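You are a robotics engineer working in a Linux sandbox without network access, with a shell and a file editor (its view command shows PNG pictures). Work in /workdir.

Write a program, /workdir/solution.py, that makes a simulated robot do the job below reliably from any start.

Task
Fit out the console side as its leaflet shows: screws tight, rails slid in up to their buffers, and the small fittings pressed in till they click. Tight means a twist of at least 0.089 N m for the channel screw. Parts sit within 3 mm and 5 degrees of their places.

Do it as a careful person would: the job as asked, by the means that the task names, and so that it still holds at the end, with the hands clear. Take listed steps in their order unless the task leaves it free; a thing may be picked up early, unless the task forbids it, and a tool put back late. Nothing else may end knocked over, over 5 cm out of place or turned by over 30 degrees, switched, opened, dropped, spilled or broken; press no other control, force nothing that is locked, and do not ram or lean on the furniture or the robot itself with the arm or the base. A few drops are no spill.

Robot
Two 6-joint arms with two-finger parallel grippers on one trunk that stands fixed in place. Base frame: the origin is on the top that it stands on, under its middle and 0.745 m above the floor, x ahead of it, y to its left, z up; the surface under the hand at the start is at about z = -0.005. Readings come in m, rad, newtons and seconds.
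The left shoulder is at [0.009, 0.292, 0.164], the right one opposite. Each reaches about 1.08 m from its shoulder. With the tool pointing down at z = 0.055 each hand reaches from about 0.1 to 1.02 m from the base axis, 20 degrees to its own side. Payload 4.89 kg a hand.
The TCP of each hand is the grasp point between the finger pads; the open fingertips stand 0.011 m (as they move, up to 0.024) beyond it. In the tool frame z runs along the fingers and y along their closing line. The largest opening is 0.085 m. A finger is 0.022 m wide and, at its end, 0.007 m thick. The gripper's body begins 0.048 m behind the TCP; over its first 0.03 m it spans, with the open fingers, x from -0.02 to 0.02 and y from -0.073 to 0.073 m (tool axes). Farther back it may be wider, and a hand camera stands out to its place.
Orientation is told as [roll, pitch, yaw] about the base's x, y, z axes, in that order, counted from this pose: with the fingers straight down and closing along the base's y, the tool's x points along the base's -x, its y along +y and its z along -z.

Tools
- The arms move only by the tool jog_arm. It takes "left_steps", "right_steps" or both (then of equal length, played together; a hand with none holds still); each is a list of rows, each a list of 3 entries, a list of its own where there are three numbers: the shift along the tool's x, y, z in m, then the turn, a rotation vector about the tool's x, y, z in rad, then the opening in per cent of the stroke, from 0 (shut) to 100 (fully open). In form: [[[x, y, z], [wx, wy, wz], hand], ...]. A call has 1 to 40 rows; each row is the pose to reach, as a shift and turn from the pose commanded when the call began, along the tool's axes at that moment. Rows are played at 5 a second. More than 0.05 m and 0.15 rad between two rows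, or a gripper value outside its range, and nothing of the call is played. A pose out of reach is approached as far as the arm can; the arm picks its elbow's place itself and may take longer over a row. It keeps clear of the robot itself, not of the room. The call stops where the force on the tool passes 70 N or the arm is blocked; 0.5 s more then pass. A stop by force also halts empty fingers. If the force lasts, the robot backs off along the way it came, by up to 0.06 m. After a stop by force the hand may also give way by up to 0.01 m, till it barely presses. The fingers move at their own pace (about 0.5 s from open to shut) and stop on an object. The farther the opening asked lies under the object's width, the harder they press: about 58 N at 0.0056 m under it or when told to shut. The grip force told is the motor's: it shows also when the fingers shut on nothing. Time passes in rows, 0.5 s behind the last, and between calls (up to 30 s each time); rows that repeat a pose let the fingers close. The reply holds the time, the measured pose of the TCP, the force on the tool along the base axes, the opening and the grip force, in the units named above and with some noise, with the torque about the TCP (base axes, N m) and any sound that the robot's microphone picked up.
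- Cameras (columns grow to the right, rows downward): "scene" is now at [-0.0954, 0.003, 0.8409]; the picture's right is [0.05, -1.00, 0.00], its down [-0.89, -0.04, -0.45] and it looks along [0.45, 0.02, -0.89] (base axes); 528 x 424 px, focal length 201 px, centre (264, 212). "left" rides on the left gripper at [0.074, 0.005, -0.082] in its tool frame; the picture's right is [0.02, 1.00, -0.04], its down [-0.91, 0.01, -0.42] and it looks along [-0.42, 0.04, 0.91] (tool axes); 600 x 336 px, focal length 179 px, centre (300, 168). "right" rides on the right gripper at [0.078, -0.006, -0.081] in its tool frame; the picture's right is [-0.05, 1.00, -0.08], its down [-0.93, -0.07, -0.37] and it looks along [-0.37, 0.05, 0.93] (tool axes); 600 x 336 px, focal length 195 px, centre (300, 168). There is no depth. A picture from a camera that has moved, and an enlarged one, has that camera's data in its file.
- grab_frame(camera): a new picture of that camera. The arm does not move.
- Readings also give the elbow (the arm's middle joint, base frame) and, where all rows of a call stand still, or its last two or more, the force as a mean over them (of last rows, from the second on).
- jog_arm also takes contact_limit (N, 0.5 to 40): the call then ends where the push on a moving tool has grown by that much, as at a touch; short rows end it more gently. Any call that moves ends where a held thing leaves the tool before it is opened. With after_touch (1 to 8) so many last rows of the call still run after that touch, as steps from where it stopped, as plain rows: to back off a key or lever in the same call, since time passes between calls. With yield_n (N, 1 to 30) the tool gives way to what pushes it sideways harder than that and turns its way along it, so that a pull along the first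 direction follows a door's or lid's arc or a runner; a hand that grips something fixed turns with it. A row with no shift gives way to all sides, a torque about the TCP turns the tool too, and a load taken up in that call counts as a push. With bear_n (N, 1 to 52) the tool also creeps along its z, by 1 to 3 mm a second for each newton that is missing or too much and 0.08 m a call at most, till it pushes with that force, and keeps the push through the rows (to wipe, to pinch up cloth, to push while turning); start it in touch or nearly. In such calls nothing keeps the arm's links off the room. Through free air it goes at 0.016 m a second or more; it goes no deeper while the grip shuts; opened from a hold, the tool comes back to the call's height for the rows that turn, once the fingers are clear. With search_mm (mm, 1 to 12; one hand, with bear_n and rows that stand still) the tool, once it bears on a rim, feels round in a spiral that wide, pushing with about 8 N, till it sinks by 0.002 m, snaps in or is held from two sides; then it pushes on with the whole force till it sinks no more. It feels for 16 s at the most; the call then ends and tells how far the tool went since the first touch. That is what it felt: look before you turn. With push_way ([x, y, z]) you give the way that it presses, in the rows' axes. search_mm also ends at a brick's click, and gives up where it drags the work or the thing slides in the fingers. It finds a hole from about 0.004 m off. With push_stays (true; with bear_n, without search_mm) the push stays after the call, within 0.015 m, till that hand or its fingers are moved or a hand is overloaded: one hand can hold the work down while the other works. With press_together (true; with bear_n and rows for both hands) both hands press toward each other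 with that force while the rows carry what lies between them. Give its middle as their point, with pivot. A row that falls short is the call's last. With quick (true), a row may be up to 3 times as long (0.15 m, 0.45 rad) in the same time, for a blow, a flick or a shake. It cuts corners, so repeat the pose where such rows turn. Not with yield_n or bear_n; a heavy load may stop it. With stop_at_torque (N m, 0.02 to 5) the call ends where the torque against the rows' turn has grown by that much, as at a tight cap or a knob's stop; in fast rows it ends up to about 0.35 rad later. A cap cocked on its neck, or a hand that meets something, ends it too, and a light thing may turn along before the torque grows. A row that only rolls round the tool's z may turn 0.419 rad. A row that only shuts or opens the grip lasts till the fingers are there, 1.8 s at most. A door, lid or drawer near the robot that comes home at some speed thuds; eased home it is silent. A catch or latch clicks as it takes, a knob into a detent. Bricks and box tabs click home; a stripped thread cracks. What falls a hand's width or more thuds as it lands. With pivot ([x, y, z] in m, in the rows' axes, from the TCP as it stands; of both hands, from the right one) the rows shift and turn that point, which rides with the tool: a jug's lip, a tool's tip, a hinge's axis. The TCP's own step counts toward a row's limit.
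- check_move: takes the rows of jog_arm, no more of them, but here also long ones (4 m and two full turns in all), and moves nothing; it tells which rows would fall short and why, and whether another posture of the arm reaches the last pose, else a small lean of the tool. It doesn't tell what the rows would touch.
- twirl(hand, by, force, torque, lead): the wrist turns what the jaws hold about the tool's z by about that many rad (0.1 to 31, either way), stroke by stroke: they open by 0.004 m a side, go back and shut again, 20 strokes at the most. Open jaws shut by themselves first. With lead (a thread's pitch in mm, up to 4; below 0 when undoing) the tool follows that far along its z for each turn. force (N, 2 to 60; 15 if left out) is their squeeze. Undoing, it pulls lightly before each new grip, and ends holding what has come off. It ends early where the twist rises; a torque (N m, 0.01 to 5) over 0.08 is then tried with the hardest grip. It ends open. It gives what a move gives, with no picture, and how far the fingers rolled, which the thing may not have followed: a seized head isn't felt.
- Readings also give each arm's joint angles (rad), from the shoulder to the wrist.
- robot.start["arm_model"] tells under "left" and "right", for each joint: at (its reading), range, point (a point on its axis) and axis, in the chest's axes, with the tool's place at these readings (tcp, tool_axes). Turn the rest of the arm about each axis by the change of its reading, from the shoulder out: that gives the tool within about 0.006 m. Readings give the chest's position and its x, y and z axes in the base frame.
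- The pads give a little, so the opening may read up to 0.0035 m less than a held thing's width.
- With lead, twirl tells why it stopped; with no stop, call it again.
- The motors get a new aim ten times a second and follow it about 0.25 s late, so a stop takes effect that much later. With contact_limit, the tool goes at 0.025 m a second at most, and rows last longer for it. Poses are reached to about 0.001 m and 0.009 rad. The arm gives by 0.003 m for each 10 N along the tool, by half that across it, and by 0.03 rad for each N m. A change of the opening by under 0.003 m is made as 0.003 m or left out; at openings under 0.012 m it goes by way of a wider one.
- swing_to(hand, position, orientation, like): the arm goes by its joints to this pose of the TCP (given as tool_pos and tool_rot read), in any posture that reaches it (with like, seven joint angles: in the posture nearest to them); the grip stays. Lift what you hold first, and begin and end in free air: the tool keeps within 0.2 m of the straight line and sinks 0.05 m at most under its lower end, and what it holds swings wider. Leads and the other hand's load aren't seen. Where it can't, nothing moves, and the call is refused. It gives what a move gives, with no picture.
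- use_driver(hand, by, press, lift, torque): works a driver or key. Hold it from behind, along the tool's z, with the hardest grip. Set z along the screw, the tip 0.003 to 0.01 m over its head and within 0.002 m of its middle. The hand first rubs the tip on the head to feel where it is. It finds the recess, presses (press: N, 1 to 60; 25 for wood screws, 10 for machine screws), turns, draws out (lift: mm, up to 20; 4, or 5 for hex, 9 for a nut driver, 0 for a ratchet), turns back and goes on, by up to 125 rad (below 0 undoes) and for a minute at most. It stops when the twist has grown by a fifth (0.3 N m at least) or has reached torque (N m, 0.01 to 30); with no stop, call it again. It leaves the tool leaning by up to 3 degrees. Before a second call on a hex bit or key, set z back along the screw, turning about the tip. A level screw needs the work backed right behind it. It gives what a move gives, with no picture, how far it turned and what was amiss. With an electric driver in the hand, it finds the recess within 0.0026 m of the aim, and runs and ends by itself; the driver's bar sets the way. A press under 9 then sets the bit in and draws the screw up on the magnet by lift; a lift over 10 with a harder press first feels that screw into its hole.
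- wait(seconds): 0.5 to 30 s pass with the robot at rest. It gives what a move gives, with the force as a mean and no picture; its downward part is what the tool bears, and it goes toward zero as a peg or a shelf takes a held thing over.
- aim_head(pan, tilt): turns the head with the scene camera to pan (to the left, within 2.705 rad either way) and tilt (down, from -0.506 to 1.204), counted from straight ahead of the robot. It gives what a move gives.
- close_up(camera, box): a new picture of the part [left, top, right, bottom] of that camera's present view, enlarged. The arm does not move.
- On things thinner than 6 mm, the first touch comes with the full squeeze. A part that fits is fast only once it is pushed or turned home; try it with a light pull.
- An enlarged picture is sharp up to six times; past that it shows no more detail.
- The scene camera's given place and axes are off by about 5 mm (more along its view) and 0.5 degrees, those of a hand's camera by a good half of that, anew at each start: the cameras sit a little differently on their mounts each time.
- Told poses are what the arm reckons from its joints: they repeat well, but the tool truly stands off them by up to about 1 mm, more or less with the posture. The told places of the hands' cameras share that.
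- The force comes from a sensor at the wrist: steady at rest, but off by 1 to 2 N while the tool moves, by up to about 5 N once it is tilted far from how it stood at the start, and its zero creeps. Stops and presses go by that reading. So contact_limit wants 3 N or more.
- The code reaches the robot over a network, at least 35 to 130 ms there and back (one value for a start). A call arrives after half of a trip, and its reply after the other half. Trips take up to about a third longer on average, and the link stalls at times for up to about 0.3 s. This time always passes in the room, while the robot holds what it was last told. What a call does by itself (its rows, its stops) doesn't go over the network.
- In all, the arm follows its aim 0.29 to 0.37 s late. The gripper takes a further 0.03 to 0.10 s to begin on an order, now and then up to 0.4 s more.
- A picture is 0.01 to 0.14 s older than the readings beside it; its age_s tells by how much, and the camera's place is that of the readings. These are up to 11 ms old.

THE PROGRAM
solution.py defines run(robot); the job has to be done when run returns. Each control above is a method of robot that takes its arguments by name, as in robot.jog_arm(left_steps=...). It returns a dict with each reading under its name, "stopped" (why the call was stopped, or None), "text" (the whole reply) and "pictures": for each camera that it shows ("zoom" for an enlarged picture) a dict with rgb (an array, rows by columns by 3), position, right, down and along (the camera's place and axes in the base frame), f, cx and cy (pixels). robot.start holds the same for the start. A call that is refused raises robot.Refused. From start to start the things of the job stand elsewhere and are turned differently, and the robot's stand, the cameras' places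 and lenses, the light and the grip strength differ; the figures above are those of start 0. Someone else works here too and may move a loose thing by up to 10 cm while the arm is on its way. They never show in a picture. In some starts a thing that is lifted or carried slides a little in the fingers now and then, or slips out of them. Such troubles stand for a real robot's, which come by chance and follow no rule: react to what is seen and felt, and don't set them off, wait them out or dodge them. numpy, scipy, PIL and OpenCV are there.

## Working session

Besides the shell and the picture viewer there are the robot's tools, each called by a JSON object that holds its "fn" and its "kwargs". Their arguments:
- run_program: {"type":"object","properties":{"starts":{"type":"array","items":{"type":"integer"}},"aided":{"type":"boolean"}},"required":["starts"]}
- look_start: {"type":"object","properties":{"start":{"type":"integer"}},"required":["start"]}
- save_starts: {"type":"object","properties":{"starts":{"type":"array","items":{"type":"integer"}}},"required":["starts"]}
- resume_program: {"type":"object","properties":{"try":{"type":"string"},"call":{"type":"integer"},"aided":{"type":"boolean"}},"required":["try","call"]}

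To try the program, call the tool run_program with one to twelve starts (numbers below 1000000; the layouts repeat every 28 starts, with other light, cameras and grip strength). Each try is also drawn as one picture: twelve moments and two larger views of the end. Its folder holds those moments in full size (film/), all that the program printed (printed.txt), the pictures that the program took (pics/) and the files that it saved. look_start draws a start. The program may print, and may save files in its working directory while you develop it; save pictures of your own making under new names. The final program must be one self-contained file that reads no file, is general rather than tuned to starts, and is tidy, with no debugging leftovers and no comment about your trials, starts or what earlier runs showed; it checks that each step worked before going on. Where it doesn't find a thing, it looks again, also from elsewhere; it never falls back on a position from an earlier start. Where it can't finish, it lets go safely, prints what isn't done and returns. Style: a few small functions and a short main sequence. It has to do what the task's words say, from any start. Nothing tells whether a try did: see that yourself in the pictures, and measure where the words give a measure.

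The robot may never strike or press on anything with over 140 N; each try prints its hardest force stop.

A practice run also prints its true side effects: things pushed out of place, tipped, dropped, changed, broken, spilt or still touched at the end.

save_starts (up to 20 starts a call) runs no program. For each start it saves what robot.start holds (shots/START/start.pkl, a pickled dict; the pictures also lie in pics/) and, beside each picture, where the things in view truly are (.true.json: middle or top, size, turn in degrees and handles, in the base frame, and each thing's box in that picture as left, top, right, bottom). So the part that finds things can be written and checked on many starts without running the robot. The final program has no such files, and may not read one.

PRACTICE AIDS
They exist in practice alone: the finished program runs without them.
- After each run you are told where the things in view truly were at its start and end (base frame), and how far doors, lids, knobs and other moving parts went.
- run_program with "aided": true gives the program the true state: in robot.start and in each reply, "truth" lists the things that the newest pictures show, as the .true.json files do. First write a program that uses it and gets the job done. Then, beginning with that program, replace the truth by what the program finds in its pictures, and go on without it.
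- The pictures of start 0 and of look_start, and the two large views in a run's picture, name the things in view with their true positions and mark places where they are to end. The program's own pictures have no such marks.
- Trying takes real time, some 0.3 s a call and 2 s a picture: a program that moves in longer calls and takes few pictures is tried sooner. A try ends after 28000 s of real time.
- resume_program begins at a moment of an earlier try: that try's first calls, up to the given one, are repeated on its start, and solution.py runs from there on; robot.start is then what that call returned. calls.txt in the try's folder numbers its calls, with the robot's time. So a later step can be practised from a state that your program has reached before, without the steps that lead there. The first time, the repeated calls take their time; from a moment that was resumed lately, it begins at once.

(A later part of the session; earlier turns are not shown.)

```bash
cd /workdir && cat src/a_base.py src/c_parts.py
```

```text
"""Fits out the console side: channels, screws, buffers, rails, catches, clips, dowels.

Poses are 4 x 4 matrices in the base frame. Lengths are in millimetres, save at the robot's interface.
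"""
import dataclasses
import itertools

import cv2
import numpy as np
from scipy.optimize import least_squares
from scipy.spatial import ConvexHull
from scipy.spatial.transform import Rotation


class Trouble(Exception):
    """A step did not work out."""


# ---------------------------------------------------------------- geometry

def shift(x=0.0, y=0.0, z=0.0):
    pose = np.eye(4)
    pose[:3, 3] = x, y, z
    return pose


def turn(x=0.0, y=0.0, z=0.0):
    """A turn by a rotation vector in degrees."""
    pose = np.eye(4)
    pose[:3, :3] = cv2.Rodrigues(np.radians([x, y, z]))[0]
    return pose


def from_six(six):
    return shift(*six[:3]) @ turn(*six[3:])


def to_six(pose):
    return np.r_[pose[:3, 3], Rotation.from_matrix(pose[:3, :3]).as_rotvec(degrees=True)]


def apply(pose, points):
    return np.asarray(points, float) @ pose[:3, :3].T + pose[:3, 3]


def gap(a, b):
    """Distance and angle between two poses."""
    six = to_six(inv(a) @ b)
    return norm(six[:3]), norm(six[3:])


def heading(pose):
    return np.degrees(np.arctan2(pose[1, 0], pose[0, 0]))


def at_height(pose, z):
    return shift(z=z - pose[2, 3]) @ pose


def in_steps(poses, step):
    """The way from the first pose through the others, in steps of at most that length and 8 degrees."""
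    path = []
    for start, end in zip(poses, poses[1:]):
        six = to_six(inv(start) @ end)
        count = int(max(norm(six[:3]) / step, norm(six[3:]) / 8) + 0.99)
        path += [start @ from_six(six * (k + 1) / count) for k in range(count)]
    return path


inv, norm = np.linalg.inv, np.linalg.norm
DOWN = np.diag([-1.0, 1.0, -1.0, 1.0])  # the tool pointing down, its camera on the -x side


# ---------------------------------------------------------------- pictures

class View:
    """A picture with the pose of its camera."""

    def __init__(self, picture, correction=np.eye(4), white=1.0, screens=()):
        self.rgb = (np.asarray(picture["rgb"]) / white).astype(np.float32)
        self.screens = list(screens)  # solids that may hide a part of a thing
        self.f = picture["f"]
        self.centre = np.array([picture["cx"], picture["cy"]]) - 0.5
        self.size = np.array(self.rgb.shape[1::-1])
        axes = np.column_stack([picture[k] for k in ("right", "down", "along")])
        self.told = shift(*1000 * np.asarray(picture["position"]))
        self.told[:3, :3] = Rotation.from_matrix(axes).as_matrix()
        self.pose = self.told @ correction

    def project(self, points):
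        local = apply(inv(self.pose), points)
        return self.centre + self.f * local[..., :2] / np.maximum(local[..., 2:], 1.0)

    def on_level(self, pixels, z):
        """Where the rays through the pixels meet the level z."""
        flat = (np.asarray(pixels) - self.centre) / self.f
        rays = flat @ self.pose[:3, :2].T + self.pose[:3, 2]
        return self.pose[:3, 3] + rays * (z - self.pose[2, 3]) / np.minimum(rays[..., 2:], -1e-3)

    def sample(self, image, pixels):
        """The values at the pixels of an image that has the picture's size."""
        rows = np.float32(pixels).reshape(-1, pixels.shape[-2], 2)
        values = cv2.remap(image, rows, None, cv2.INTER_LINEAR, borderMode=cv2.BORDER_REPLICATE)
        return values.reshape(pixels.shape[:-1] + image.shape[2:])

    def shows(self, pixels, margin=2):
        return np.all((pixels >= margin) & (pixels <= self.size - 1 - margin), axis=-1)

    def box_round(self, points, margin):
        """The box to enlarge so that it shows the points, six times at the most."""
        pixels = np.clip(self.project(points).reshape(-1, 2), 0, self.size)
        low, high = pixels.min(0) - margin, pixels.max(0) + margin
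        half = self.size * np.clip(((high - low) / self.size).max(), 1 / 6, 0.98) / 2
        middle = np.clip((low + high) / 2, half, self.size - half)
        return [int(round(v)) for v in (*(middle - half), *(middle + half))]


# ---------------------------------------------------------------- hands

STROKE = 85.0
SHOULDER = np.array([60.0, 420.0, 164.0])  # on the left arm's first axis


def tip_reach(width):
    """How far the fingertips stand beyond the TCP at this opening."""
    return np.sqrt(57.15 ** 2 - (width / 2 - 5.5) ** 2) - 33.15


class Hand:
    """One arm with its gripper and its camera."""

    def __init__(self, robot, name):
        self.robot, self.name, self.side = robot, name, 1 if name == "left" else -1
        self.reply = robot.start
        self.aim = self.pose
        self.opening = STROKE
        self.wide = View(robot.start["pictures"][name])
        self.mount = inv(self.pose) @ self.wide.told
        self.correction, self.white = np.eye(4), 1.0
        self.panel = None  # as this arm reckons it
        self.load = None  # the thing held, with its pose in the tool's frame
        self.clicked = False

    def read(self, what):
        return np.asarray(self.reply[f"{self.name}_{what}"], float)

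    @property
    def pose(self):
        pose = shift(*1000 * self.read("tool_pos"))
        pose[:3, :3] = Rotation.from_euler("xyz", self.read("tool_rot")).as_matrix()
        return pose @ DOWN

    @property
    def width(self):
        return 1000 * float(self.read("gripper_width"))

    @property
    def load_pose(self):
        return self.pose @ self.load.pose

    def with_load_at(self, pose):
        return pose @ inv(self.load.pose)

    def row(self, pose):
        six = to_six(inv(self.aim) @ pose)
        return [(six[:3] / 1000).tolist(), np.radians(six[3:]).tolist(), 100 * self.opening / STROKE]

    def reaches(self, *poses):
        """Whether the arm can go through the poses without meeting the robot itself or a joint's end."""
        try:
            text = self.robot.check_move(**{f"{self.name}_steps": [self.row(pose) for pose in poses]})["text"]
        except self.robot.Refused:
            return False
        return "every row is in reach" in text

    def jog(self, *poses, step=35.0, rows=0, **options):
        """Goes through the poses and stays for some rows. Tells why it stopped early, if it did."""
        path = in_steps((self.aim,) + poses, step)
        path += [poses[-1]] * max(rows, 1 - len(path))
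        for k in range(0, len(path), 40):
            part = path[k:k + 40]
            self.reply = self.robot.jog_arm(**{f"{self.name}_steps": [self.row(pose) for pose in part]}, **options)
            self.aim = self.pose if self.reply["stopped"] or "bear_n" in options else part[-1]
            self.clicked |= "snap" in self.reply["text"]
            if self.reply["stopped"]:
                break
        return self.reply["stopped"]

    def move(self, *poses, step=35.0, rows=0):
        """Goes through the poses in free air."""
        for _ in range(3):
            if self.jog(*poses, step=step, rows=rows):
                raise Trouble(f"the {self.name} arm was {self.reply['stopped']}")
            distance, angle = gap(poses[-1], self.pose)
            if distance < 2 and angle < 1:
                return
            self.aim, poses = self.pose, poses[-1:]
            if norm(self.read("contact_force")) > 14:
                break
        raise Trouble(f"the {self.name} arm does not get to its aim")

    def lift(self, height, step=35.0):
        self.move(shift(z=height) @ self.aim, step=step)

    def bear(self, force, *poses, **options):
        """Bears down with a force in newtons, aiming a little inward since the arm gives outward under it."""
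        out = complex(*self.pose[:2, 3] - SHOULDER[:2] * (1, self.side))
        inward = -0.18 * np.exp(1j * (np.angle(out) + self.side * np.arcsin(134 / abs(out))))
        way = np.array([inward.real, inward.imag, -1]) @ self.aim[:3, :3]
        return self.jog(*poses, bear_n=force, push_way=(way / norm(way)).tolist(), **options)

    def feel_for_hole(self, reach):
        """Rubs the load round on what it touches. Tells whether it is in a hole then."""
        return "sank" in str(self.bear(10, self.aim, rows=2, search_mm=reach))

    def press(self, *forces):
        """Presses straight down with one force after the other, till something clicks."""
        spot = self.pose[:2, 3]
        for force in forces:
            if not self.clicked:
                astray = self.pose[:2, 3] - spot - 0.15 * self.read("contact_force")[:2]
                self.bear(force, shift(*-astray * (norm(astray) > 0.5)) @ self.aim, rows=6)

    def settle(self):
        self.reply = self.robot.wait(seconds=0.5)

    def grip(self, opening):
        self.opening = float(np.clip(opening, 0, STROKE))
        self.jog(self.aim, rows=2)

    def look(self, points, margin):
        """A picture from the hand's camera, enlarged round the points."""
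        self.wide.pose = self.pose @ self.mount @ self.correction
        picture = self.robot.close_up(camera=self.name, box=self.wide.box_round(points, margin))["pictures"]["zoom"]
        return View(picture, self.correction, self.white, finger_solids(self.pose, self.width))




# ---------------------------------------------------------------- the things and their places

def box(x, y, z):
    """The corners of a box. Each side is a span, or a length centred on zero."""
    return np.array(list(itertools.product(*(s if np.ndim(s) else (-s / 2, s / 2) for s in (x, y, z)))), float)


def rod(diameter, z, x=0.0):
    rim = diameter / 2 * np.exp(2j * np.pi * np.arange(16) / 16)
    return np.array([(x + p.real, p.imag, level) for p in rim for level in z])


def planes_of(solid):
    return np.unique(ConvexHull(solid).equations.round(6), axis=0)


def edge_points(solid):
    """Points along the edges of a convex solid, each with the direction of its edge."""
    planes = planes_of(solid)
    on_plane = abs(solid @ planes[:, :3].T + planes[:, 3]) < 1e-3
    points = []
    for a, b in itertools.combinations(range(len(solid)), 2):
        if (on_plane[a] & on_plane[b]).sum() >= 2:
            edge = solid[b] - solid[a]
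            count = max(1, round(min(norm(edge) / 1.2, 2 * np.sqrt(norm(edge)))))
            points += [(solid[a] + edge * (k + 0.5) / count, edge / norm(edge)) for k in range(count)]
    return points


@dataclasses.dataclass(eq=False)
class Kind:
    """A kind of thing, made of convex solids. Its frame has z up and x along it; the fingers close along y."""
    name: str
    solids: list
    tint: tuple  # its shares of red, green and blue under white light, in per cent; None where it mirrors
    plain: float  # the clearness of its edges in plain view
    turns: tuple = (0,)  # the turns about z that leave it as it is
    width: float = 0.0  # between the fingers
    tips: float = 0.0  # the level of the fingertips
    spots: tuple = (0,)  # where along x it may be held, the best first
    entry: float = 0.0  # how far it goes into its seat
    sunk: float = 0.0  # how far its origin lies under the top of the tray
    leans: tuple = (0, 10, -10, 20, -20, 30, -30, 38, -38, 45, -45)  # of the tool that holds it

    def __post_init__(self):
        corners = np.vstack(self.solids)
        self.bounds = corners.min(0), corners.max(0)
        self.corners = corners[ConvexHull(corners).vertices]
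        self.middle = np.mean(self.bounds, axis=0)
        self.long = np.ptp(corners[:, 0]) > 100
        self.boxes = [(solid.min(0), solid.max(0)) for solid in self.solids if np.ptp(solid[:, 2]) > 0.3]
        self.planes = [planes_of(solid) for solid in self.solids]
        self.marks = [k for k, solid in enumerate(self.solids) if np.ptp(solid[:, 2]) < 0.3]
        edges = np.array([point for solid in self.solids for point in edge_points(solid)])
        crosswise = abs(edges[:, 1, np.ptp(corners, axis=0).argmax()]) < 0.9
        self.edges = np.repeat(edges, 1 + 2 * crosswise * (np.ptp(corners, axis=0).max() > 100), axis=0)


def both_sides(*solids):
    return [solid * (1, side, 1) for solid in solids for side in (1, -1)]


ROUND = tuple(range(0, 360, 15))
CHANNEL = Kind("channel", [box(250, 45, (0, 2.5)), box((122.5, 125), 45, (0, 13.5)), rod(4.6, (2.5, 10), 113),
                           rod(5, (2.4, 2.6), -70), rod(5, (2.4, 2.6), 45),
                           *both_sides(box(250, (20, 22.5), (0, 13.5)), box((-125, 103), (16, 22.5), (11, 13.5)),
                                       box((-110, -9), (10.5, 13), (2.4, 2.6)), box((0, 101), (10.5, 13), (2.4, 2.6)))],
               (30, 32, 38), 0.3, width=45, tips=3, spots=(10, 30, 50, 70, 85, 100, -20), entry=6)
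RAIL = Kind("rail", [box(228, 27, (7.5, 12.3)), box((-114, -111.5), 20, (12.3, 26)), box((-65, -35), 7.5, (12.2, 12.4)),
                     *(box((x - 5.5, x + 5.5), 4.2, (12.2, 12.4)) for x in (-94, 6, 46, 91)),
                     np.vstack([box((-114, 102), 38, (0, 7.5)), box((113, 114), 30, (2, 5.5))[4:]])],
            (32, 33, 35), 0.45, width=38, tips=1, spots=(-15, -35, -55, 5))
SCREW = Kind("screw", [rod(8.8, (12.2, 15.7)), rod(4.6, (0.3, 6)), rod(4.6, (6, 12.2)), rod(5.6, (15.6, 15.8))],
             (20, 32, 48), 0.33, ROUND, width=9, tips=10, entry=2.5, sunk=6)
BUFFER = Kind("buffer", [box(15.3, 25.7, (0.4, 20.6))], (17, 30, 53), 0.9, (0, 180), width=26, tips=12.5, entry=8)
CATCH = Kind("catch", [box(42.8, 11.7, (0.6, 8.6)), box((-21.4, -9.4), 11.7, (8.6, 13.2))],
             (64, 19, 17), 0.9, width=12, tips=2, spots=(0, -6, 6), entry=4)
CLIP = Kind("clip", [box(33.6, 15.8, (0.2, 8.5)), *both_sides(box(33.6, (2.1, 7.9), (8.5, 17.8)))],
            (48, 30, 22), 0.7, (0, 180), width=16, tips=6, entry=8)
DOWEL = Kind("dowel", [np.vstack([rod(7.9, (12, z)), rod(6.2, (end,))]) for z, end in ((1, 0), (29, 30))],
             (42, 33, 25), 0.38, ROUND, width=8, tips=18, entry=12, sunk=12)
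DRIVER = Kind("driver", [np.vstack([box(x, y, (112, 219.5)) for x, y in ((40.4, 22), (38, 31), (31, 38), (22, 40.4))]),
                         box(11, 2.6, (221.4, 221.6)), box(2.6, 11, (221.4, 221.6))],
              (21, 52, 27), 0.5, (0, 90, 180, 270), width=42, tips=173, entry=64, leans=(0,))
BIT = Kind("bit", [rod(6.3, (22, 70)), rod(5.6, (7, 22)), np.vstack([rod(5.6, (7,)), rod(2, (0,))])], None, 0.17, ROUND)
STAND = Kind("tool stand", [box((-137.5, 52.5), 70, (-6, 64)), rod(28, (80, 190), -85)], (45, 34, 21), 0.4)
LEAFLET = Kind("leaflet", [box(420, (0, 2), (0, 297))], (36, 34, 30), 0.4)

TRAY_TOP, RACK_TOP = 16 - PANEL_TOP, 9 - PANEL_TOP
CHANNEL_FLOOR = 2.5
SEATS = {
    CHANNEL: [shift(-21, y) for y in LANES],
    SCREW: [shift(x, y) for y in LANES for x in SCREW_X],
    BUFFER: [shift(92, y, CHANNEL_FLOOR) for y in LANES],
    RAIL: [shift(-30, y, CHANNEL_FLOOR) for y in LANES],
    CATCH: [shift(-80, y, CHANNEL_FLOOR + 12) for y in LANES],
    CLIP: [shift(CLIP_X, y) @ turn(z=90) for y in LANES],
    DOWEL: [shift(x, y, -DOWEL.entry) for x, y in DOWEL_HOLES],
}
```

```bash
cd /workdir && cat src/b_panel.py src/d_sight.py
```

```text
# ---------------------------------------------------------------- the panel
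# Its frame lies in the middle of its top face, with x toward the edge that takes the clips.

LANES = (-45.0, 45.0)
DOWEL_HOLES = [(x, y) for y in (107.0, -107.0) for x in (-110.0, 0.0, 110.0)]
PEG_X, SCREW_X, CLIP_X = (-131.0, 64.0), (-91.0, 24.0), 131.0
HOLES = np.array([(x, y, 0.0) for x, y in DOWEL_HOLES]
                 + [(x, y, 0.0) for y in LANES for x in PEG_X + SCREW_X]
                 + [(CLIP_X, y + side, 0.0) for y in LANES for side in (-10, 10)])
PANEL_TOP = 42.0  # over the bench


def dark_spots(view):
    """The middles of the dark spots that have bright ground all round them."""
    grey = view.rgb.mean(2)
    ground = cv2.morphologyEx(cv2.GaussianBlur(grey, (0, 0), 1.0), cv2.MORPH_CLOSE, np.ones((31, 31)))
    dark = (grey < 0.75 * ground) & (ground > 0.7 * np.percentile(grey, 98))
    _, labels, boxes, _ = cv2.connectedComponentsWithStats(dark.astype(np.uint8))
    spots = []
    for label, (x, y, w, h, area) in enumerate(boxes):
        if area < max(3, 0.4 * w * h) or not view.shows(np.array([[x, y], [x + w, y + h]]), 6).all():
            continue
        window = np.s_[y - 6:y + h + 6, x - 6:x + w + 6]
        away = cv2.distanceTransform((labels[window] != label).astype(np.uint8), cv2.DIST_L2, 3)
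        ring = grey[window][(away > 2.5) & (away < 5)]
        weight = np.clip(1.86 - 2 * grey[window] / np.median(ring), 0, 1) * (away < 2.5)
        if np.percentile(ring, 2) > 0.8 * np.median(ring) and weight.sum() > 1:
            rows, columns = np.mgrid[window]
            spots.append([np.average(columns, weights=weight), np.average(rows, weights=weight)])
    return np.reshape(spots, (-1, 2))


def match_pattern(pattern, points, tolerance, stretch):
    """Lays a flat pattern over the points. Gives the indices of the pairs that meet, in both."""
    model, seen = pattern[:, 0] + 1j * pattern[:, 1], points[:, 0] + 1j * points[:, 1]
    first, second = np.nonzero(~np.eye(len(seen), dtype=bool))
    best, pairs = 0.0, (np.zeros(0, int), np.zeros(0, int))
    for a, b in itertools.combinations(model, 2):
        factor = (seen[second] - seen[first]) / (b - a)
        fits = abs(abs(factor) - 1) < stretch
        if abs(b - a) < 60 or not fits.any():
            continue
        laid = seen[first[fits], None] + factor[fits, None] * (model - a)
        misses = abs(laid[:, :, None] - seen)
        scores = np.clip(1 - (misses.min(2) / tolerance) ** 2, 0, 1).sum(1)
        if scores.max() > best:
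            best, miss = scores.max(), misses[scores.argmax()]
            met = np.flatnonzero(miss.min(1) < tolerance)
            pairs = met, miss.argmin(1)[met]
    return pairs


def lay_flat(pattern, points):
    """The level pose that brings the pattern's points nearest to the given ones."""
    a, b = (pattern - pattern.mean(0)) @ [1, 1j, 0], (points - points.mean(0)) @ [1, 1j, 0]
    return shift(*points.mean(0)) @ turn(z=np.angle(np.vdot(a, b), deg=True)) @ shift(*-pattern.mean(0))


def panel_holes(view, z):
    """The panel's holes that the view shows, in the panel's frame, and their pixels."""
    spots = dark_spots(view)[:80]
    holes, seen = match_pattern(HOLES, view.on_level(spots, z), 3.0, 0.1)
    return HOLES[holes], spots[seen]


def white_of(view, panel):
    white = np.median(view.sample(view.rgb, view.project(apply(panel, 0.5 * HOLES))), axis=0)
    return white / white.mean()


def find_panel(robot):
    """The panel's rough pose and its white in enlarged pictures, from the head camera."""
    z = PANEL_TOP - 5
    for pan in (None, 0.0, 0.5, -0.5):
        if pan is not None:
            robot.aim_head(pan=pan, tilt=1.1)
        wide = View(robot.grab_frame(camera="scene")["pictures"]["scene"])
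        places = np.array([(x, y, z) for x in range(200, 520, 20) for y in range(-300, 320, 20)], float)
        square = np.array([(x, y, 0) for x in range(-100, 101, 25) for y in range(-125, 126, 25)])
        pixels = wide.project(places[:, None] + square).astype(np.float32)
        whiteness = cv2.remap(wide.rgb.min(2), pixels, None, cv2.INTER_LINEAR).mean(1)
        box = wide.box_round(places[whiteness.argmax()] + 1.4 * square, 2)
        view = View(robot.close_up(camera="scene", box=box)["pictures"]["zoom"])
        holes, pixels = panel_holes(view, z)
        if len(holes) >= 11:
            stretch = np.sqrt(view.on_level(pixels, z).var(0).sum() / holes.var(0).sum())
            panel = lay_flat(holes, view.on_level(pixels, view.pose[2, 3] + (z - view.pose[2, 3]) / stretch))
            return panel, white_of(view, panel)
    raise Trouble("the console side is not to be seen")


def calibrate(hand, panel):
    """Views the panel's holes from several sides, to correct the hand's camera and the panel's pose."""
    sightings, mounts = [], []
    for x, y, z, roll, pitch, yaw in ((60, 0, 150, 0, 0, 0), (0, -30, 90, 0, 0, 80), (10, 0, 85, 22, 0, 30),
                                      (0, 0, 85, 0, -20, 0), (30, 0, 90, 0, 20, 0), (10, 0, 85, -22, 0, -30),
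                                      (0, 30, 90, 0, 0, -80), (20, 0, 60, 0, 0, 0)):
        hand.move(shift(*panel[:3, 3] + (x, y, z)) @ turn(roll, pitch) @ turn(z=yaw) @ DOWN)
        hand.settle()
        view = View(hand.robot.grab_frame(camera=hand.name)["pictures"][hand.name])
        holes, pixels = panel_holes(view, panel[2, 3])
        mounts.append(to_six(inv(hand.mount) @ inv(hand.pose) @ view.told))
        if len(holes) >= 6 and gap(lay_flat(holes, view.on_level(pixels, panel[2, 3])), panel)[1] < 5:
            sightings.append((view, holes, pixels))
    if len(sightings) < 5:
        raise Trouble(f"the {hand.name} camera does not make out the panel's holes")

    def misses(x):
        errors = [x[:3] / 30, x[3:6] / 3]
        for view, holes, pixels in sightings:
            view.pose = view.told @ from_six(x[:6])
            errors.append((view.project(apply(panel @ shift(*x[6:9]) @ turn(z=x[9]), holes)) - pixels).ravel())
        return np.concatenate(errors)

    x = least_squares(misses, least_squares(misses, np.zeros(10), loss="soft_l1").x, loss="cauchy", f_scale=0.4).x
    hand.correction = from_six(x[:6])
    hand.mount = hand.mount @ from_six(np.mean(mounts, axis=0))
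    hand.panel = panel @ shift(*x[6:9]) @ turn(z=x[9])




# ---------------------------------------------------------------- finding things in pictures

WOOD = (40, 33, 27)


def finger_solids(tool, opening):
    half, tip = opening / 2 + 0.3, tip_reach(opening)
    solids = both_sides(box(22, (half, half + 6), (tip - 37, tip)),
                        box(15, (half + 6, half + 13), (tip - 40, tip - 7)),
                        np.vstack([box(38, (half + 1, half + 20), (tip - 45, tip - 38)),
                                   box(40, (6, 70), (-90, tip - 75))]))
    return [planes_of(solid) @ inv(tool) for solid in solids + [box(60, 80, (-130, -72))]]


def likeness(kind, rgb):
    """How well each pixel has the kind's tint, from 0 to 1."""
    if not kind.tint:
        return np.ones_like(rgb[..., 0])
    tint = 100 * (rgb + 1) / (rgb + 1).sum(-1, keepdims=True)
    slack = max(6.0, 0.55 * norm(np.subtract(kind.tint, WOOD)))
    return 1 / (1 + (((tint - np.float32(kind.tint)) ** 2).sum(-1) / np.float32(slack ** 2)) ** 3)


def first_hits(solids, eye, rays):
    """For each ray: how far it gets, and the solid and the face's normal that it meets there."""
    depth, index, normal = np.full(len(rays), 1e6), np.full(len(rays), -1), np.zeros((len(rays), 3))
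    for k, planes in enumerate(solids):
        slope = rays @ planes[:, :3].T + 1e-12
        ways = -(planes[:, :3] @ eye + planes[:, 3]) / slope
        ways_in = np.where(slope < 0, ways, -np.inf)
        way_in = ways_in.max(1)
        hit = (way_in > 0) & (way_in < np.minimum(depth, np.where(slope > 0, ways, np.inf).min(1)))
        depth[hit], index[hit], normal[hit] = way_in[hit], k, planes[ways_in.argmax(1)[hit], :3]
    return depth, index, normal


class Trace:
    """The edges that a thing should show in a view, to be laid against the picture at a scale in mm."""

    def __init__(self, kind, pose, view, scale):
        eye, (points, tangents) = apply(inv(pose), view.pose[:3, 3]), kind.edges.transpose(1, 0, 2)
        distance = norm(points - eye, axis=1)
        across = np.cross(points - eye, tangents)
        across /= norm(across, axis=1, keepdims=True)
        solids = kind.planes + [planes @ pose for planes in view.screens]
        depth, index, normal = map(np.array, zip(*(
            first_hits(solids, eye, (points + way * across - eye) / distance[:, None]) for way in (0.12, -0.12))))
        on_thing = (index >= 0) & (index < len(kind.planes))
        edge = (((normal[0] * normal[1]).sum(1) < 0.8) | (abs(depth[0] - depth[1]) > 2)
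                | (np.isin(index, kind.marks).sum(0) == 1))
        seen = (edge & on_thing.any(0) & (abs(depth.min(0) - distance) < 2)
                & view.shows(view.project(apply(pose, points)), 3))
        self.view, self.points, self.across = view, points[seen], across[seen]
        self.bare = np.mean((index.min(0) < len(kind.planes)) | (depth.min(0) > distance - 2))
        self.inside = (1.0 * on_thing[0] - on_thing[1])[seen]  # 1 or -1 on the outline, by the side the thing is on
        step = max(1.0, scale * view.f / distance.mean())
        self.scale = step * distance.mean() / view.f
        offsets = view.project(apply(pose, self.points + self.across)) - view.project(apply(pose, self.points))
        self.offsets = step * offsets / norm(offsets, axis=1, keepdims=True)
        vivid = 2 * view.rgb - view.rgb.mean(2, keepdims=True)
        tinted = likeness(kind, cv2.GaussianBlur(view.rgb, (0, 0), 0.8))
        self.image = cv2.GaussianBlur(np.dstack([vivid, tinted]), (0, 0), 0.6 * step)

    def evidence(self, poses):
        """For each pose and edge point: how plain the edge is there, and how well the tint ends there."""
        pixels = self.view.project(self.points @ poses[:, :3, :3].transpose(0, 2, 1) + poses[:, None, :3, 3])
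        a, b = (self.view.sample(self.image, pixels + way * self.offsets) for way in (1, -1))
        contrast = abs(a - b)[..., :3].sum(-1) / ((a + b)[..., :3].sum(-1) + 90)
        return contrast / (contrast + 0.08), (a - b)[..., 3] * self.inside


def fit(kind, views, guess, frame, spread):
    """Lays a thing's edges on the views. It may be off the guess by `spread` (mm, degrees) in the frame's axes.

    Gives its pose, and how clearly it shows there: about 1 where it is in plain view.
    """
    free = np.diag(spread)[np.flatnonzero(spread)]

    def poses(errors):
        six = errors @ free
        moves = np.tile(np.eye(4), (len(six), 1, 1))
        moves[:, :3, 3], moves[:, :3, :3] = six[:, :3], Rotation.from_rotvec(six[:, 3:], degrees=True).as_matrix()
        return frame @ moves @ inv(frame) @ guess

    def best_of(errors):
        scores = np.hstack([sum(trace.evidence(poses(errors))) for trace in traces]).mean(1)
        return errors[np.argmax(scores - 0.004 * (errors ** 2).sum(1) - (abs(errors) > 2.5).sum(1))]

    error, units = np.zeros(len(free)), np.eye(len(free))
    reach = max(0.8, min(max(spread[:3]), 0.3 * np.median(np.ptp(kind.bounds, axis=0)), 30))
    for scale in np.geomspace(reach, 0.35, 5):
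        pose = poses(error[None])[0]
        traces = [trace for trace in (Trace(kind, pose, view, scale) for view in views) if len(trace.points) > 8]
        if not traces:
            return guess, 0.0
        if scale == reach:
            error = best_of(np.random.default_rng(0).normal(0, 0.7, (400, len(free))))
        slopes = np.vstack([np.transpose([((apply(inv(pose) @ moved, trace.points) - trace.points) * trace.across).sum(1)
                                          for moved in poses(error + 0.01 * units)]) / trace.scale
                            for trace in traces]) / 0.01
        for way in 2 * list(np.linalg.svd(slopes, full_matrices=False)[2]):
            step = min(0.1, 0.25 / (abs(slopes @ way).max() + 1e-6))
            error = best_of(error + np.arange(-20, 21)[:, None] * step * way)
    pose = poses(error[None])[0]
    return pose, clearness(traces, pose) / kind.plain


def clearest(results):
    return max(results, key=lambda result: result[1], default=(None, 0.0))


def refit(kind, views, guess, frame, near, far, pitches=(0,)):
    """A fit within the spread `near`, unless one within the spread `far` round one of the pitches is much clearer."""
    close = fit(kind, views, guess, frame, near)
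    wide = clearest(fit(kind, views, frame @ turn(y=pitch) @ inv(frame) @ guess, frame, far) for pitch in pitches)
    if wide[1] < close[1] + 0.1:
        return close
    return clearest([wide, fit(kind, views, wide[0], frame, np.multiply(far, 0.4))])


def clearness(traces, pose):
    """How much better the edges lie on the pictures at this pose than a little beside it."""
    gains = []
    for trace in traces:
        beside = [shift(*6 * trace.scale * trace.view.pose[:3, :2] @ (np.cos(a), np.sin(a)))
                  for a in np.arange(8) * np.pi / 4]
        edges, tints = trace.evidence(np.array([np.eye(4)] + beside) @ pose)
        inner = trace.view.project(apply(pose, 0.7 * trace.points + 0.3 * trace.points.mean(0)))
        tinted = min(1.0, 1.5 * trace.view.sample(trace.image, inner)[:, 3].mean())
        gains.append(tinted * min(1.0, 3 * trace.bare) * ((edges + tints)[0] - np.median((edges + tints)[1:], axis=0)))
    return float(np.concatenate(gains).mean())


def standing_out(rgb):
    """How much each pixel differs from those round it, from 0 to 1."""
    ground = cv2.medianBlur(np.clip(rgb, 0, 255).astype(np.uint8), 41).astype(np.float32)
    contrast = abs(rgb - ground).sum(2) / ((rgb + ground).sum(2) + 30)
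    return contrast / (contrast + 0.08)


def colours_at(view, places):
    return view.sample(cv2.GaussianBlur(view.rgb, (0, 0), 0.8), view.project(places))


def in_sight(view, places):
    eye = view.pose[:3, 3]
    free = first_hits(view.screens, eye, (places - eye).reshape(-1, 3))[0] > 0.85
    return view.shows(view.project(places)) & free.reshape(places.shape[:-1])


def relief(views, places, level):
    """How plainly something at the places rises over the ground: two views then show the ground behind it differently."""
    signs = []
    for view in views:
        behind = view.on_level(view.project(places), level)
        a, b = (colours_at(other, behind) for other in views)
        signs.append(standing_out(a - b + np.median(b)) * np.all([in_sight(other, behind) for other in views], axis=0))
    return np.min(signs, axis=0)


def likely_places(kind, views, panel, ground, size, count):
    """Frames on the ground where the pictures look most like a thing of this kind and size, with scores."""
    cell, level = min(size[:2]) / 8, panel[2, 3] + ground[1][2]
    rim = apply(inv(panel), views[0].on_level(views[0].size * [(0, 0), (0, 1), (1, 0), (1, 1)], level))
    low, high = np.clip([rim.min(0), rim.max(0)], *np.clip(ground, -620, 620))[:, :2]
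    x, y = np.meshgrid(*(np.arange(a - 8 * cell, b + 8 * cell, cell) for a, b in zip(low, high)))
    places = apply(panel, np.dstack([x, y, 0 * x + ground[1][2] + size[2] / 2]))
    signs = likeness(kind, colours_at(views[0], places)) * in_sight(views[0], places)
    if kind.turns == ROUND:
        signs = (0.5 + 0.5 * signs) * relief(views, places, level)
    elif not kind.long:
        signs *= standing_out(colours_at(views[0], places))
    yaws, scores = np.arange(0, 180, 4 if kind.long else 15), []
    half = int(norm(size[:2]) / 2 / cell) + 4
    grid = cell * (np.arange(-half, half + 1) + 1j * np.arange(-half, half + 1)[:, None])
    for yaw in yaws:
        local = grid * np.exp(-1j * np.radians(yaw))
        beyond = np.maximum(abs(local.real) - size[0] / 2, abs(local.imag) - size[1] / 2) / cell
        inner, ring = beyond <= 0, (beyond > 0) & (beyond < 3.5)
        scores.append(cv2.filter2D(signs, -1, inner / inner.sum() - ring / ring.sum(), borderType=cv2.BORDER_CONSTANT))
    best, yaw = np.max(scores, axis=0), yaws[np.argmax(scores, axis=0)]
    peaks = map(tuple, np.argwhere((best > 0.08) & (best == cv2.dilate(best, np.ones((11, 11))))))
    return [(panel @ shift(x[peak], y[peak], ground[1][2]) @ turn(z=yaw[peak]), best[peak])
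            for peak in sorted(peaks, key=lambda peak: -best[peak])[:count]]


def find(kind, views, panel, ground, rest, count):
    """Poses, with their clearness, at which the thing may lie in the posture `rest` on a box in the panel's frame."""
    corners = apply(rest, kind.corners)
    low, high = np.maximum(corners.min(0), (-1e3, -1e3, 0)), corners.max(0)
    size, upright = high - low, rest[2, 2] > 0.9
    turns = [a for a in range(0, 360, 90 if max(size[:2]) < 2 * min(size[:2]) else 180)
             if not (a and upright and (a in kind.turns or a - 90 in kind.turns[1:]))]
    found = []
    for place, score in likely_places(kind, views, panel @ shift(z=low[2]), ground, size, count):
        ray = place[:3, 3] - views[0].pose[:3, 3]
        slack = 3 + size[:2] / 15 + 0.4 * size[2] * norm(ray[:2]) / -ray[2]
        spread = (2, 2, 0, 0, 0, 0) if upright and kind.turns == ROUND else (*slack, 0, 0, 0, 4 if kind.long else 20)
        centred = shift(*-(low + high)[:2] / 2, -low[2]) @ rest
        pose, clear = clearest(fit(kind, views, place @ turn(z=a) @ centred, place @ turn(z=a), spread) for a in turns)
        found.append((pose, min(clear, 2.5 * score) if kind.turns == ROUND else clear))
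    return found
```

```bash
cd /workdir && cat src/f_room.py src/g_fetch.py
```

```text
# ---------------------------------------------------------------- the arms in the room

def arm_shape(side, tool, opening):
    """The arm and its hand as balls (x, y, z, radius), and the spare to the ends of its reach in mm."""
    base, axis = SHOULDER * (1, side, 1), tool[:3, 2]
    wrist = tool[:3, 3] - 242 * axis
    radius = norm((wrist - base)[:2])
    pan = np.arctan2(*(wrist - base)[1::-1]) + side * np.arcsin(134 / max(radius, 134))
    out, left = np.array([np.cos(pan), np.sin(pan), 0]), np.array([-np.sin(pan), np.cos(pan), 0])
    inward, back = -side * left, np.cross(left, axis)
    back /= norm(back)
    forearm_end = wrist + 100 * back - 127 * inward
    span = complex((forearm_end - base) @ out, forearm_end[2] - base[2])
    lift = np.angle(span) + np.arccos(min((425 ** 2 - 392 ** 2 + abs(span) ** 2) / (850 * abs(span)), 1))
    elbow = base + 425 * (np.cos(lift) * out + (0, 0, np.sin(lift))) + 7 * inward
    arm = [(*elbow, 48), (*elbow + 20 * inward, 65), (*forearm_end - 20 * inward, 52), (*wrist + 50 * back, 50)]
    arm += [(*forearm_end + way * inward, 52) for way in (30, 80, 127)]
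    arm += [(*forearm_end + share * (elbow - forearm_end), 48) for share in (0.15, 0.3, 0.45)]
    half, tip = opening / 2, tip_reach(opening)
    finger = [(x, half + y, tip - z, r) for x in (-7, 7) for y, z, r in ((3, 3.5, 3.5), (6, 13, 7), (6, 25, 8))]
    finger += [(0, half + 9, tip - 38, 13), (0, half + 16, tip - 53, 16), (0, 0.6 * half + 36, tip - 70, 17),
               (0, 0.2 * half + 52, tip - 85, 18), (0, 35, -90, 25)]
    hand = np.array([(x, way * y, z, r) for x, y, z, r in finger for way in (1, -1)]
                    + [(0, 0, z, 47) for z in (-100, -140, -190, -242)] + [(84, 0, -92, 32), (50, 0, -120, 30)])
    roll = np.degrees(np.arccos(np.clip(back @ tool[:3, 0], -1, 1)))
    balls = np.vstack([arm, np.c_[apply(tool, hand[:, :3]), hand[:, 3]]])
    other_foot = np.interp(balls[:, 2], (60, 100, 240, 300), (92, 65, 65, -100))  # its radius at each ball's height
    off_foot = norm(balls[:, :2] - base[:2] * (1, -1), axis=1) - balls[:, 3] - other_foot
    return balls, min(800 - abs(span), radius - 190, 168 - roll, off_foot.min())


@dataclasses.dataclass(eq=False)
class Thing:
    kind: Kind
    pose: np.ndarray
    fitted: bool = False
    margin: float = 0.0  # to be kept round it


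class Room:
    """The workplace round the panel, and the things seen in it."""

    FIXTURES = {"bench": ((-2000, -2000, -500), (2000, 2000, -PANEL_TOP)),
                "side wall": ((600, -2000, -500), (2000, 2000, 2000)),
                "back wall": ((-2000, 430, -500), (2000, 2000, 2000)),
                "jig": ((-170, -140, -500), (170, 140, -8)),
                "panel": ((-150, -120, -500), (150, 120, 0)),
                "tray": ((195, -140, -500), (435, 40, TRAY_TOP))}

    def __init__(self, panel):
        self.panel, self.things = panel, []
        self.dismissed = []  # things that are no longer there, or were not at a closer look

    def loose(self, kind):
        return [thing for thing in self.things if thing.kind is kind and not thing.fitted]

    def dismiss(self, thing):
        self.things.remove(thing)
        self.dismissed.append(thing)

    def look(self, hand, points, margin=12):
        view = hand.look(points, margin)
        view.screens += [planes_of(box(*np.transpose(self.FIXTURES[name]))) @ inv(self.panel) for name in ("panel", "tray")]
        view.screens += [planes_of(box(*np.transpose(solid))) @ inv(thing.pose) for thing in self.things
                         if thing.fitted and thing.kind is CHANNEL for solid in CHANNEL.boxes]
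        return view

    def clearance(self, balls, without=None):
        """How far the balls keep off everything but the one thing."""
        blocks = [(self.panel, *bounds) for bounds in self.FIXTURES.values()]
        blocks += [(thing.pose, low - thing.margin, high + thing.margin)
                   for thing in self.things if thing is not without for low, high in thing.kind.boxes]
        poses, low, high = (np.array(column, float) for column in zip(*blocks))
        local = (balls[:, :3] - poses[:, None, :3, 3]) @ poses[:, :3, :3]
        outside = np.maximum(low[:, None] - local, local - high[:, None])
        return (norm(np.maximum(outside, 0), axis=2) + np.minimum(outside.max(2), 0) - balls[:, 3]).min()

    def spare(self, hand, tool, opening, without=None):
        balls, reach = arm_shape(hand.side, tool, opening)
        return min(reach, self.clearance(balls, without))

    def spare_along(self, hand, path):
        """The least room on the way, against what its ends have."""
        poses = [a @ from_six(share * to_six(inv(a) @ b)) for a, b in zip([hand.aim] + path, path)
                 for share in np.linspace(0, 1, 2 + int(gap(a, b)[0] / 20 + gap(a, b)[1] / 10))]
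        checks = [[self.spare(hand, pose, max(hand.width, hand.opening)) for pose in poses]]
        if hand.load:
            points = hand.load.kind.edges[::8, 0]
            checks.append([self.clearance(np.c_[apply(pose @ hand.load.pose, points), np.full(len(points), 12)])
                           for pose in poses])
        return min(min(spares) - min(0, spares[0], spares[-1]) for spares in checks)

    def way(self, hand, goal, level=75.0):
        """A free way to the goal, if there is one, with the TCP at least `level` over the panel in between."""
        ways = []
        for height in self.panel[2, 3] + level + np.array([0, 50, 120, 220]):
            first, last = (at_height(pose, max(pose[2, 3], height)) for pose in (hand.aim, goal))
            middle = shift(*self.panel[:2, 3], max(height, (first[2, 3] + last[2, 3]) / 2))
            as_first, as_last = (middle @ shift(*-pose[:3, 3]) @ pose for pose in (first, last))
            neutral = middle @ turn(z=-45 * hand.side) @ DOWN
            ways += [[first, *via, last, goal] for via in ([], [as_first, as_last], [as_first, neutral, as_last])]
        return next((way for way in ways if self.spare_along(hand, way) > -1 and hand.reaches(*way)), None)

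    def travel(self, hand, goal, level=75.0, step=35.0):
        way = self.way(hand, goal, level)
        if not way:
            raise Trouble(f"the {hand.name} arm has no free way")
        hand.move(*way, step=step, rows=3)

    def face(self, hand, target, distance, tilts=(0, 15, 30), yaws=(0, -45, -90, 45, -135, 90)):
        """Brings the hand's camera before the target at one of the tilts and yaws. Tells whether it could."""
        for tilt, yaw, slant in itertools.product(tilts, yaws, (10, 22)):
            camera = shift(*target) @ turn(z=yaw * hand.side) @ turn(y=-tilt) @ shift(z=distance)
            tool = camera @ turn(y=slant) @ DOWN @ shift(*-hand.mount[:3, 3])
            way = self.spare(hand, tool, hand.opening) > 3 and self.way(hand, tool)
            if way:
                hand.move(*way, rows=3)
                return True
        return False


# ---------------------------------------------------------------- looking for things and fetching them

PLAIN, FAINT = 0.5, 0.38  # the clearness from which a thing counts as seen, from near and from afar
RACK = ((-560, -300, -500), (-170, 300, RACK_TOP))
OVER_RACK = [((-335, -60), (-335, 90)), ((-380, 10), (-290, -120)), ((-290, 150), (-250, 0))]  # pairs of standpoints
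OVER_TRAY = [((350, -60), (210, -60)), ((250, -130), (300, 10)), ((170, -90), (310, -110))]


def overlap(kind, pose, other):
    """Whether a thing at this pose would stand in the other one."""
    for inner, outer, (low, high) in ((pose @ shift(*kind.middle), other.pose, other.kind.bounds),
                                      (other.pose @ shift(*other.kind.middle), pose, kind.bounds)):
        local = apply(inv(outer), inner[:3, 3])
        if np.all((local > low - (6, 6, 15)) & (local < high + (6, 6, 15))):
            return True
    return False


def survey(room, hand, ground, standpoints, kinds):
    """Looks at a ground from two standpoints in the panel's frame, and notes the things that were missing."""
    long, views = kinds[0].long, []
    low, high = np.transpose(ground)[:2], ground[1][2]
    for standpoint in standpoints:
        below = room.panel @ shift(*standpoint, high)
        area = apply(below, box(420, 420, 0)) if long else apply(room.panel, box(*low, (high, high + 20)))
        if not room.face(hand, below[:3, 3], 330 if long else 240):
            return
        views.append(room.look(hand, area))
    for kind in kinds:
        rest, count = shift(z=-kind.sunk), len(SEATS[kind])
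        found = [result for pair in (views, views[::-1])
                 for result in find(kind, pair[:1] if long else pair, room.panel, ground, rest, 3 * count + 4)]
        for pose, clear in sorted(found, key=lambda result: -result[1]):
            known = (any(overlap(kind, pose, other) for other in room.things)
                     or any(other.kind is kind and gap(other.pose, pose)[0] < 6 for other in room.dismissed))
            if clear > FAINT and not known and sum(thing.kind is kind for thing in room.things) < count:
                room.things.append(Thing(kind, pose))


def search(room, hand, kind):
    """Looks from one place after another till a loose thing of the kind is known."""
    ground, pairs = (RACK, OVER_RACK) if kind.long else (Room.FIXTURES["tray"], OVER_TRAY)
    for _ in range(2):
        for standpoints in pairs:
            if room.loose(kind):
                return
            survey(room, hand, ground, standpoints, [kind])
        room.dismissed.clear()
    if not room.loose(kind):
        raise Trouble(f"no {kind.name} is to be seen")


def spot(room, hand, thing):
    """Looks at a thing from near and corrects its pose. Tells whether it is there."""
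    kind, guesses = thing.kind, [thing.pose]
    view = room.look(hand, apply(thing.pose, kind.corners))
    frame = shift(*apply(thing.pose, kind.middle)) @ turn(z=heading(thing.pose))
    spread = np.array((50, 8, 0, 0, 0, 5) if kind.long else (8, 8, 0, 0, 0, 0 if kind.turns == ROUND else 20))
    if 180 not in kind.turns:
        guesses.append(thing.pose @ turn(z=180))
    pose, clear = clearest(refit(kind, [view], guess, frame, np.minimum(spread, 3), spread) for guess in guesses)
    if kind.long:
        pose, clear = refit(kind, [view], pose, pose @ shift(*kind.middle), (1, 1, 0, 0, 0, 1), (4, 4, 6, 15, 4, 1))
    if clear > PLAIN:
        thing.pose = pose
    return clear > PLAIN


def hold_at(x, tips, width, lean=0.0, side=0.0):
    """The tool's pose in a thing's frame, with the fingertips at x and at the level `tips`."""
    return (shift(x, 0, tips + 6 * abs(np.sin(np.radians(lean)))) @ turn(y=lean) @ turn(z=side)
            @ shift(z=tip_reach(width)) @ DOWN)


def way_in(kind, seat):
    """The first and the last pose of a thing as the fingers put it in."""
    return [seat @ shift(x, 0, 0.5) for x in (-240, -120)] if kind is RAIL else [seat @ shift(z=30), seat]


def grasps(room, hand, kind):
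    """The ways to grip the loose things of a kind, the handiest first.

    The last ones are for a thing close to the robot's foot: with the pads' corners, and from wide open.
    """
    options = []
    for rank, thing in enumerate(sorted(room.loose(kind), key=lambda thing: gap(thing.pose, hand.aim)[0])):
        for spin, (choice, x), rise, lean, side in itertools.product(
                kind.turns, enumerate(kind.spots), (0, 3), kind.leans, (0,) if 180 in kind.turns else (0, 180)):
            yaw = heading(thing.pose @ turn(z=spin + side + 40 + 40 * hand.side))
            camera_low = max(0, (lean if side else -lean) - 20)
            cost = abs(lean) + 3 * camera_low + 6 * choice + 8 * rise + abs(yaw) / 12 + 3 * rank
            options.append((cost, thing, spin, kind.width + 10, (x, kind.tips + rise, kind.width, lean, side)))
            if abs(lean) > 20 and not (rise or camera_low):
                corner = (x + 5 * np.sign(lean), kind.tips - 1, kind.width, lean, side)
                options += [(cost + 500, thing, spin, kind.width + 10, corner), (cost + 1000, thing, spin, STROKE, corner)]
    for _, thing, spin, opening, how in sorted(options, key=lambda option: option[0]):
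        yield thing, thing.pose @ turn(z=spin), hold_at(*how), opening


def plan_grasp(room, hand, kind, seat):
    """Chooses a loose thing, the tool's pose in its frame and the way round that it goes in, and opens the fingers."""
    for thing, pose, hold, opening in grasps(room, hand, kind):
        taking = [pose @ hold @ shift(z=-70), pose @ hold]
        taking.append(taking[0] if opening == STROKE else shift(z=70) @ taking[1])
        if any(room.spare(hand, tool, opening, thing) < 0 for tool in taking):
            continue
        seats = [seat @ turn(z=a) for a in kind.turns]
        spares = [min(3, *(room.spare(hand, p @ hold, kind.width + 6, thing) for p in way_in(kind, s))) for s in seats]
        turns = [gap(s, pose)[1] + 0.1 * abs(heading(s @ turn(z=70 * hand.side))) for s in seats]
        best = np.argmin([np.inf if spare < 0 else angle - 40 * spare for spare, angle in zip(spares, turns)])
        if spares[best] < 0:
            continue
        putting = [p @ hold for p in way_in(kind, seats[best])]
        over = shift(*room.panel[:3, 3] + (0, 0, kind.tips + 130))
        hub_out, hub_in = (over @ shift(*-tool[:3, 3]) @ tool for tool in (taking[0], putting[0]))
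        if abs(hand.width - opening) > 3:
            hand.grip(opening)
        if hand.reaches(shift(z=70) @ hand.aim, hub_out, *taking, hub_out, hub_in, *putting):
            thing.pose, hand.opening = pose, opening
            return thing, hold, seats[best]
    return None


def take(room, hand, thing, hold):
    """Closes in on a thing, watching that it stays, and grips it. Tells whether the hand has it."""
    kind, opening = thing.kind, hand.opening
    over = kind.bounds[1][2] - kind.tips
    room.travel(hand, thing.pose @ hold @ shift(z=-over - 45), level=kind.tips + 70)
    for back, tolerance in ((over + 5, 5.0), (0, 2.0)):
        before = thing.pose
        if not spot(room, hand, thing):
            room.dismiss(thing)
            return False
        distance, angle = gap(before @ hold, thing.pose @ hold)
        if distance > tolerance or angle > 2 * tolerance:
            return False
        if back:
            hand.move(thing.pose @ hold @ shift(z=-back), rows=3)
    if hand.jog(thing.pose @ hold, contact_limit=10, step=4) and gap(thing.pose @ hold, hand.pose)[0] > 2.5:
        return False
    hand.grip(kind.width + 4)
    hand.grip(0)
    if abs(hand.width + 0.5 - kind.width) > 2:
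        hand.grip(max(hand.width + 10, opening))
        room.dismiss(thing)
        return False
    held = inv(hold)
    held[[0, 2], 3] = apply(inv(hand.pose), thing.pose[:3, 3])[[0, 2]]
    hand.load = Thing(kind, held)
    room.dismiss(thing)
    return True


def draw_out(hand):
    """Lifts the load out of its holder: straight up, or else giving way toward the wrist as little as may be."""
    entry, back = hand.load.kind.entry, -hand.aim[:2, 2] / max(norm(hand.aim[:2, 2]), 0.1)
    for give in (0, 3, 4, 5, 6, 8, 10):
        way = [shift(*share * give * back, z) @ hand.aim for share, z in ((0.7, 0.4 * entry), (1, entry), (4, entry + 10))]
        if hand.reaches(*in_steps([hand.aim] + way, 5)):
            return hand.move(*way, step=5)
    raise Trouble(f"the {hand.load.kind.name} cannot be lifted")


def fetch(room, hand, kind, seat):
    """Takes a thing for the seat. Gives the pose that it had, and the one that it is to get."""
    for _ in range(12):
        search(room, hand, kind)
        thing, hold, goal = plan_grasp(room, hand, kind, seat) or (None, None, None)
        if not thing:
            room.things = [thing for thing in room.things if thing not in room.loose(kind)]
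            break
        if take(room, hand, thing, hold):
            draw_out(hand)
            return thing.pose, goal
        hand.move(hand.aim @ shift(z=-30))
    raise Trouble(f"the {kind.name} cannot be gripped")


def check_load(hand):
    """Looks how the thing sits in the fingers, where it may have slid."""
    kind, guess = hand.load.kind, hand.load_pose
    if abs(hand.width + 0.5 - kind.width) > 2:
        raise Trouble(f"the {kind.name} has slipped")
    view = hand.look(apply(guess, kind.corners), 15)
    grip = guess @ shift(*apply(inv(hand.load.pose), (0, 0, tip_reach(kind.width) - 4)))
    spreads = (((0, 0.6, 0.5, 0, 3, 0.6), (10, 0.6, 4, 0, 4, 0.6), (0, -8, 8, -16, 16)) if kind.long
               else ((0, 0.3, 0.4, 0, 0, 0), (0, 0.3, 5, 0, 0, 0)))
    pose, clear = refit(kind, [view], guess, grip, *spreads)
    slide, ray = (pose - guess)[:3, 3], (grip - view.pose)[:3, 3]
    if clear > PLAIN and (kind.long or clear > 0.8 and norm(np.cross(slide, ray)) > 1.3 * norm(ray)):
        hand.load.pose = inv(hand.pose) @ pose
```

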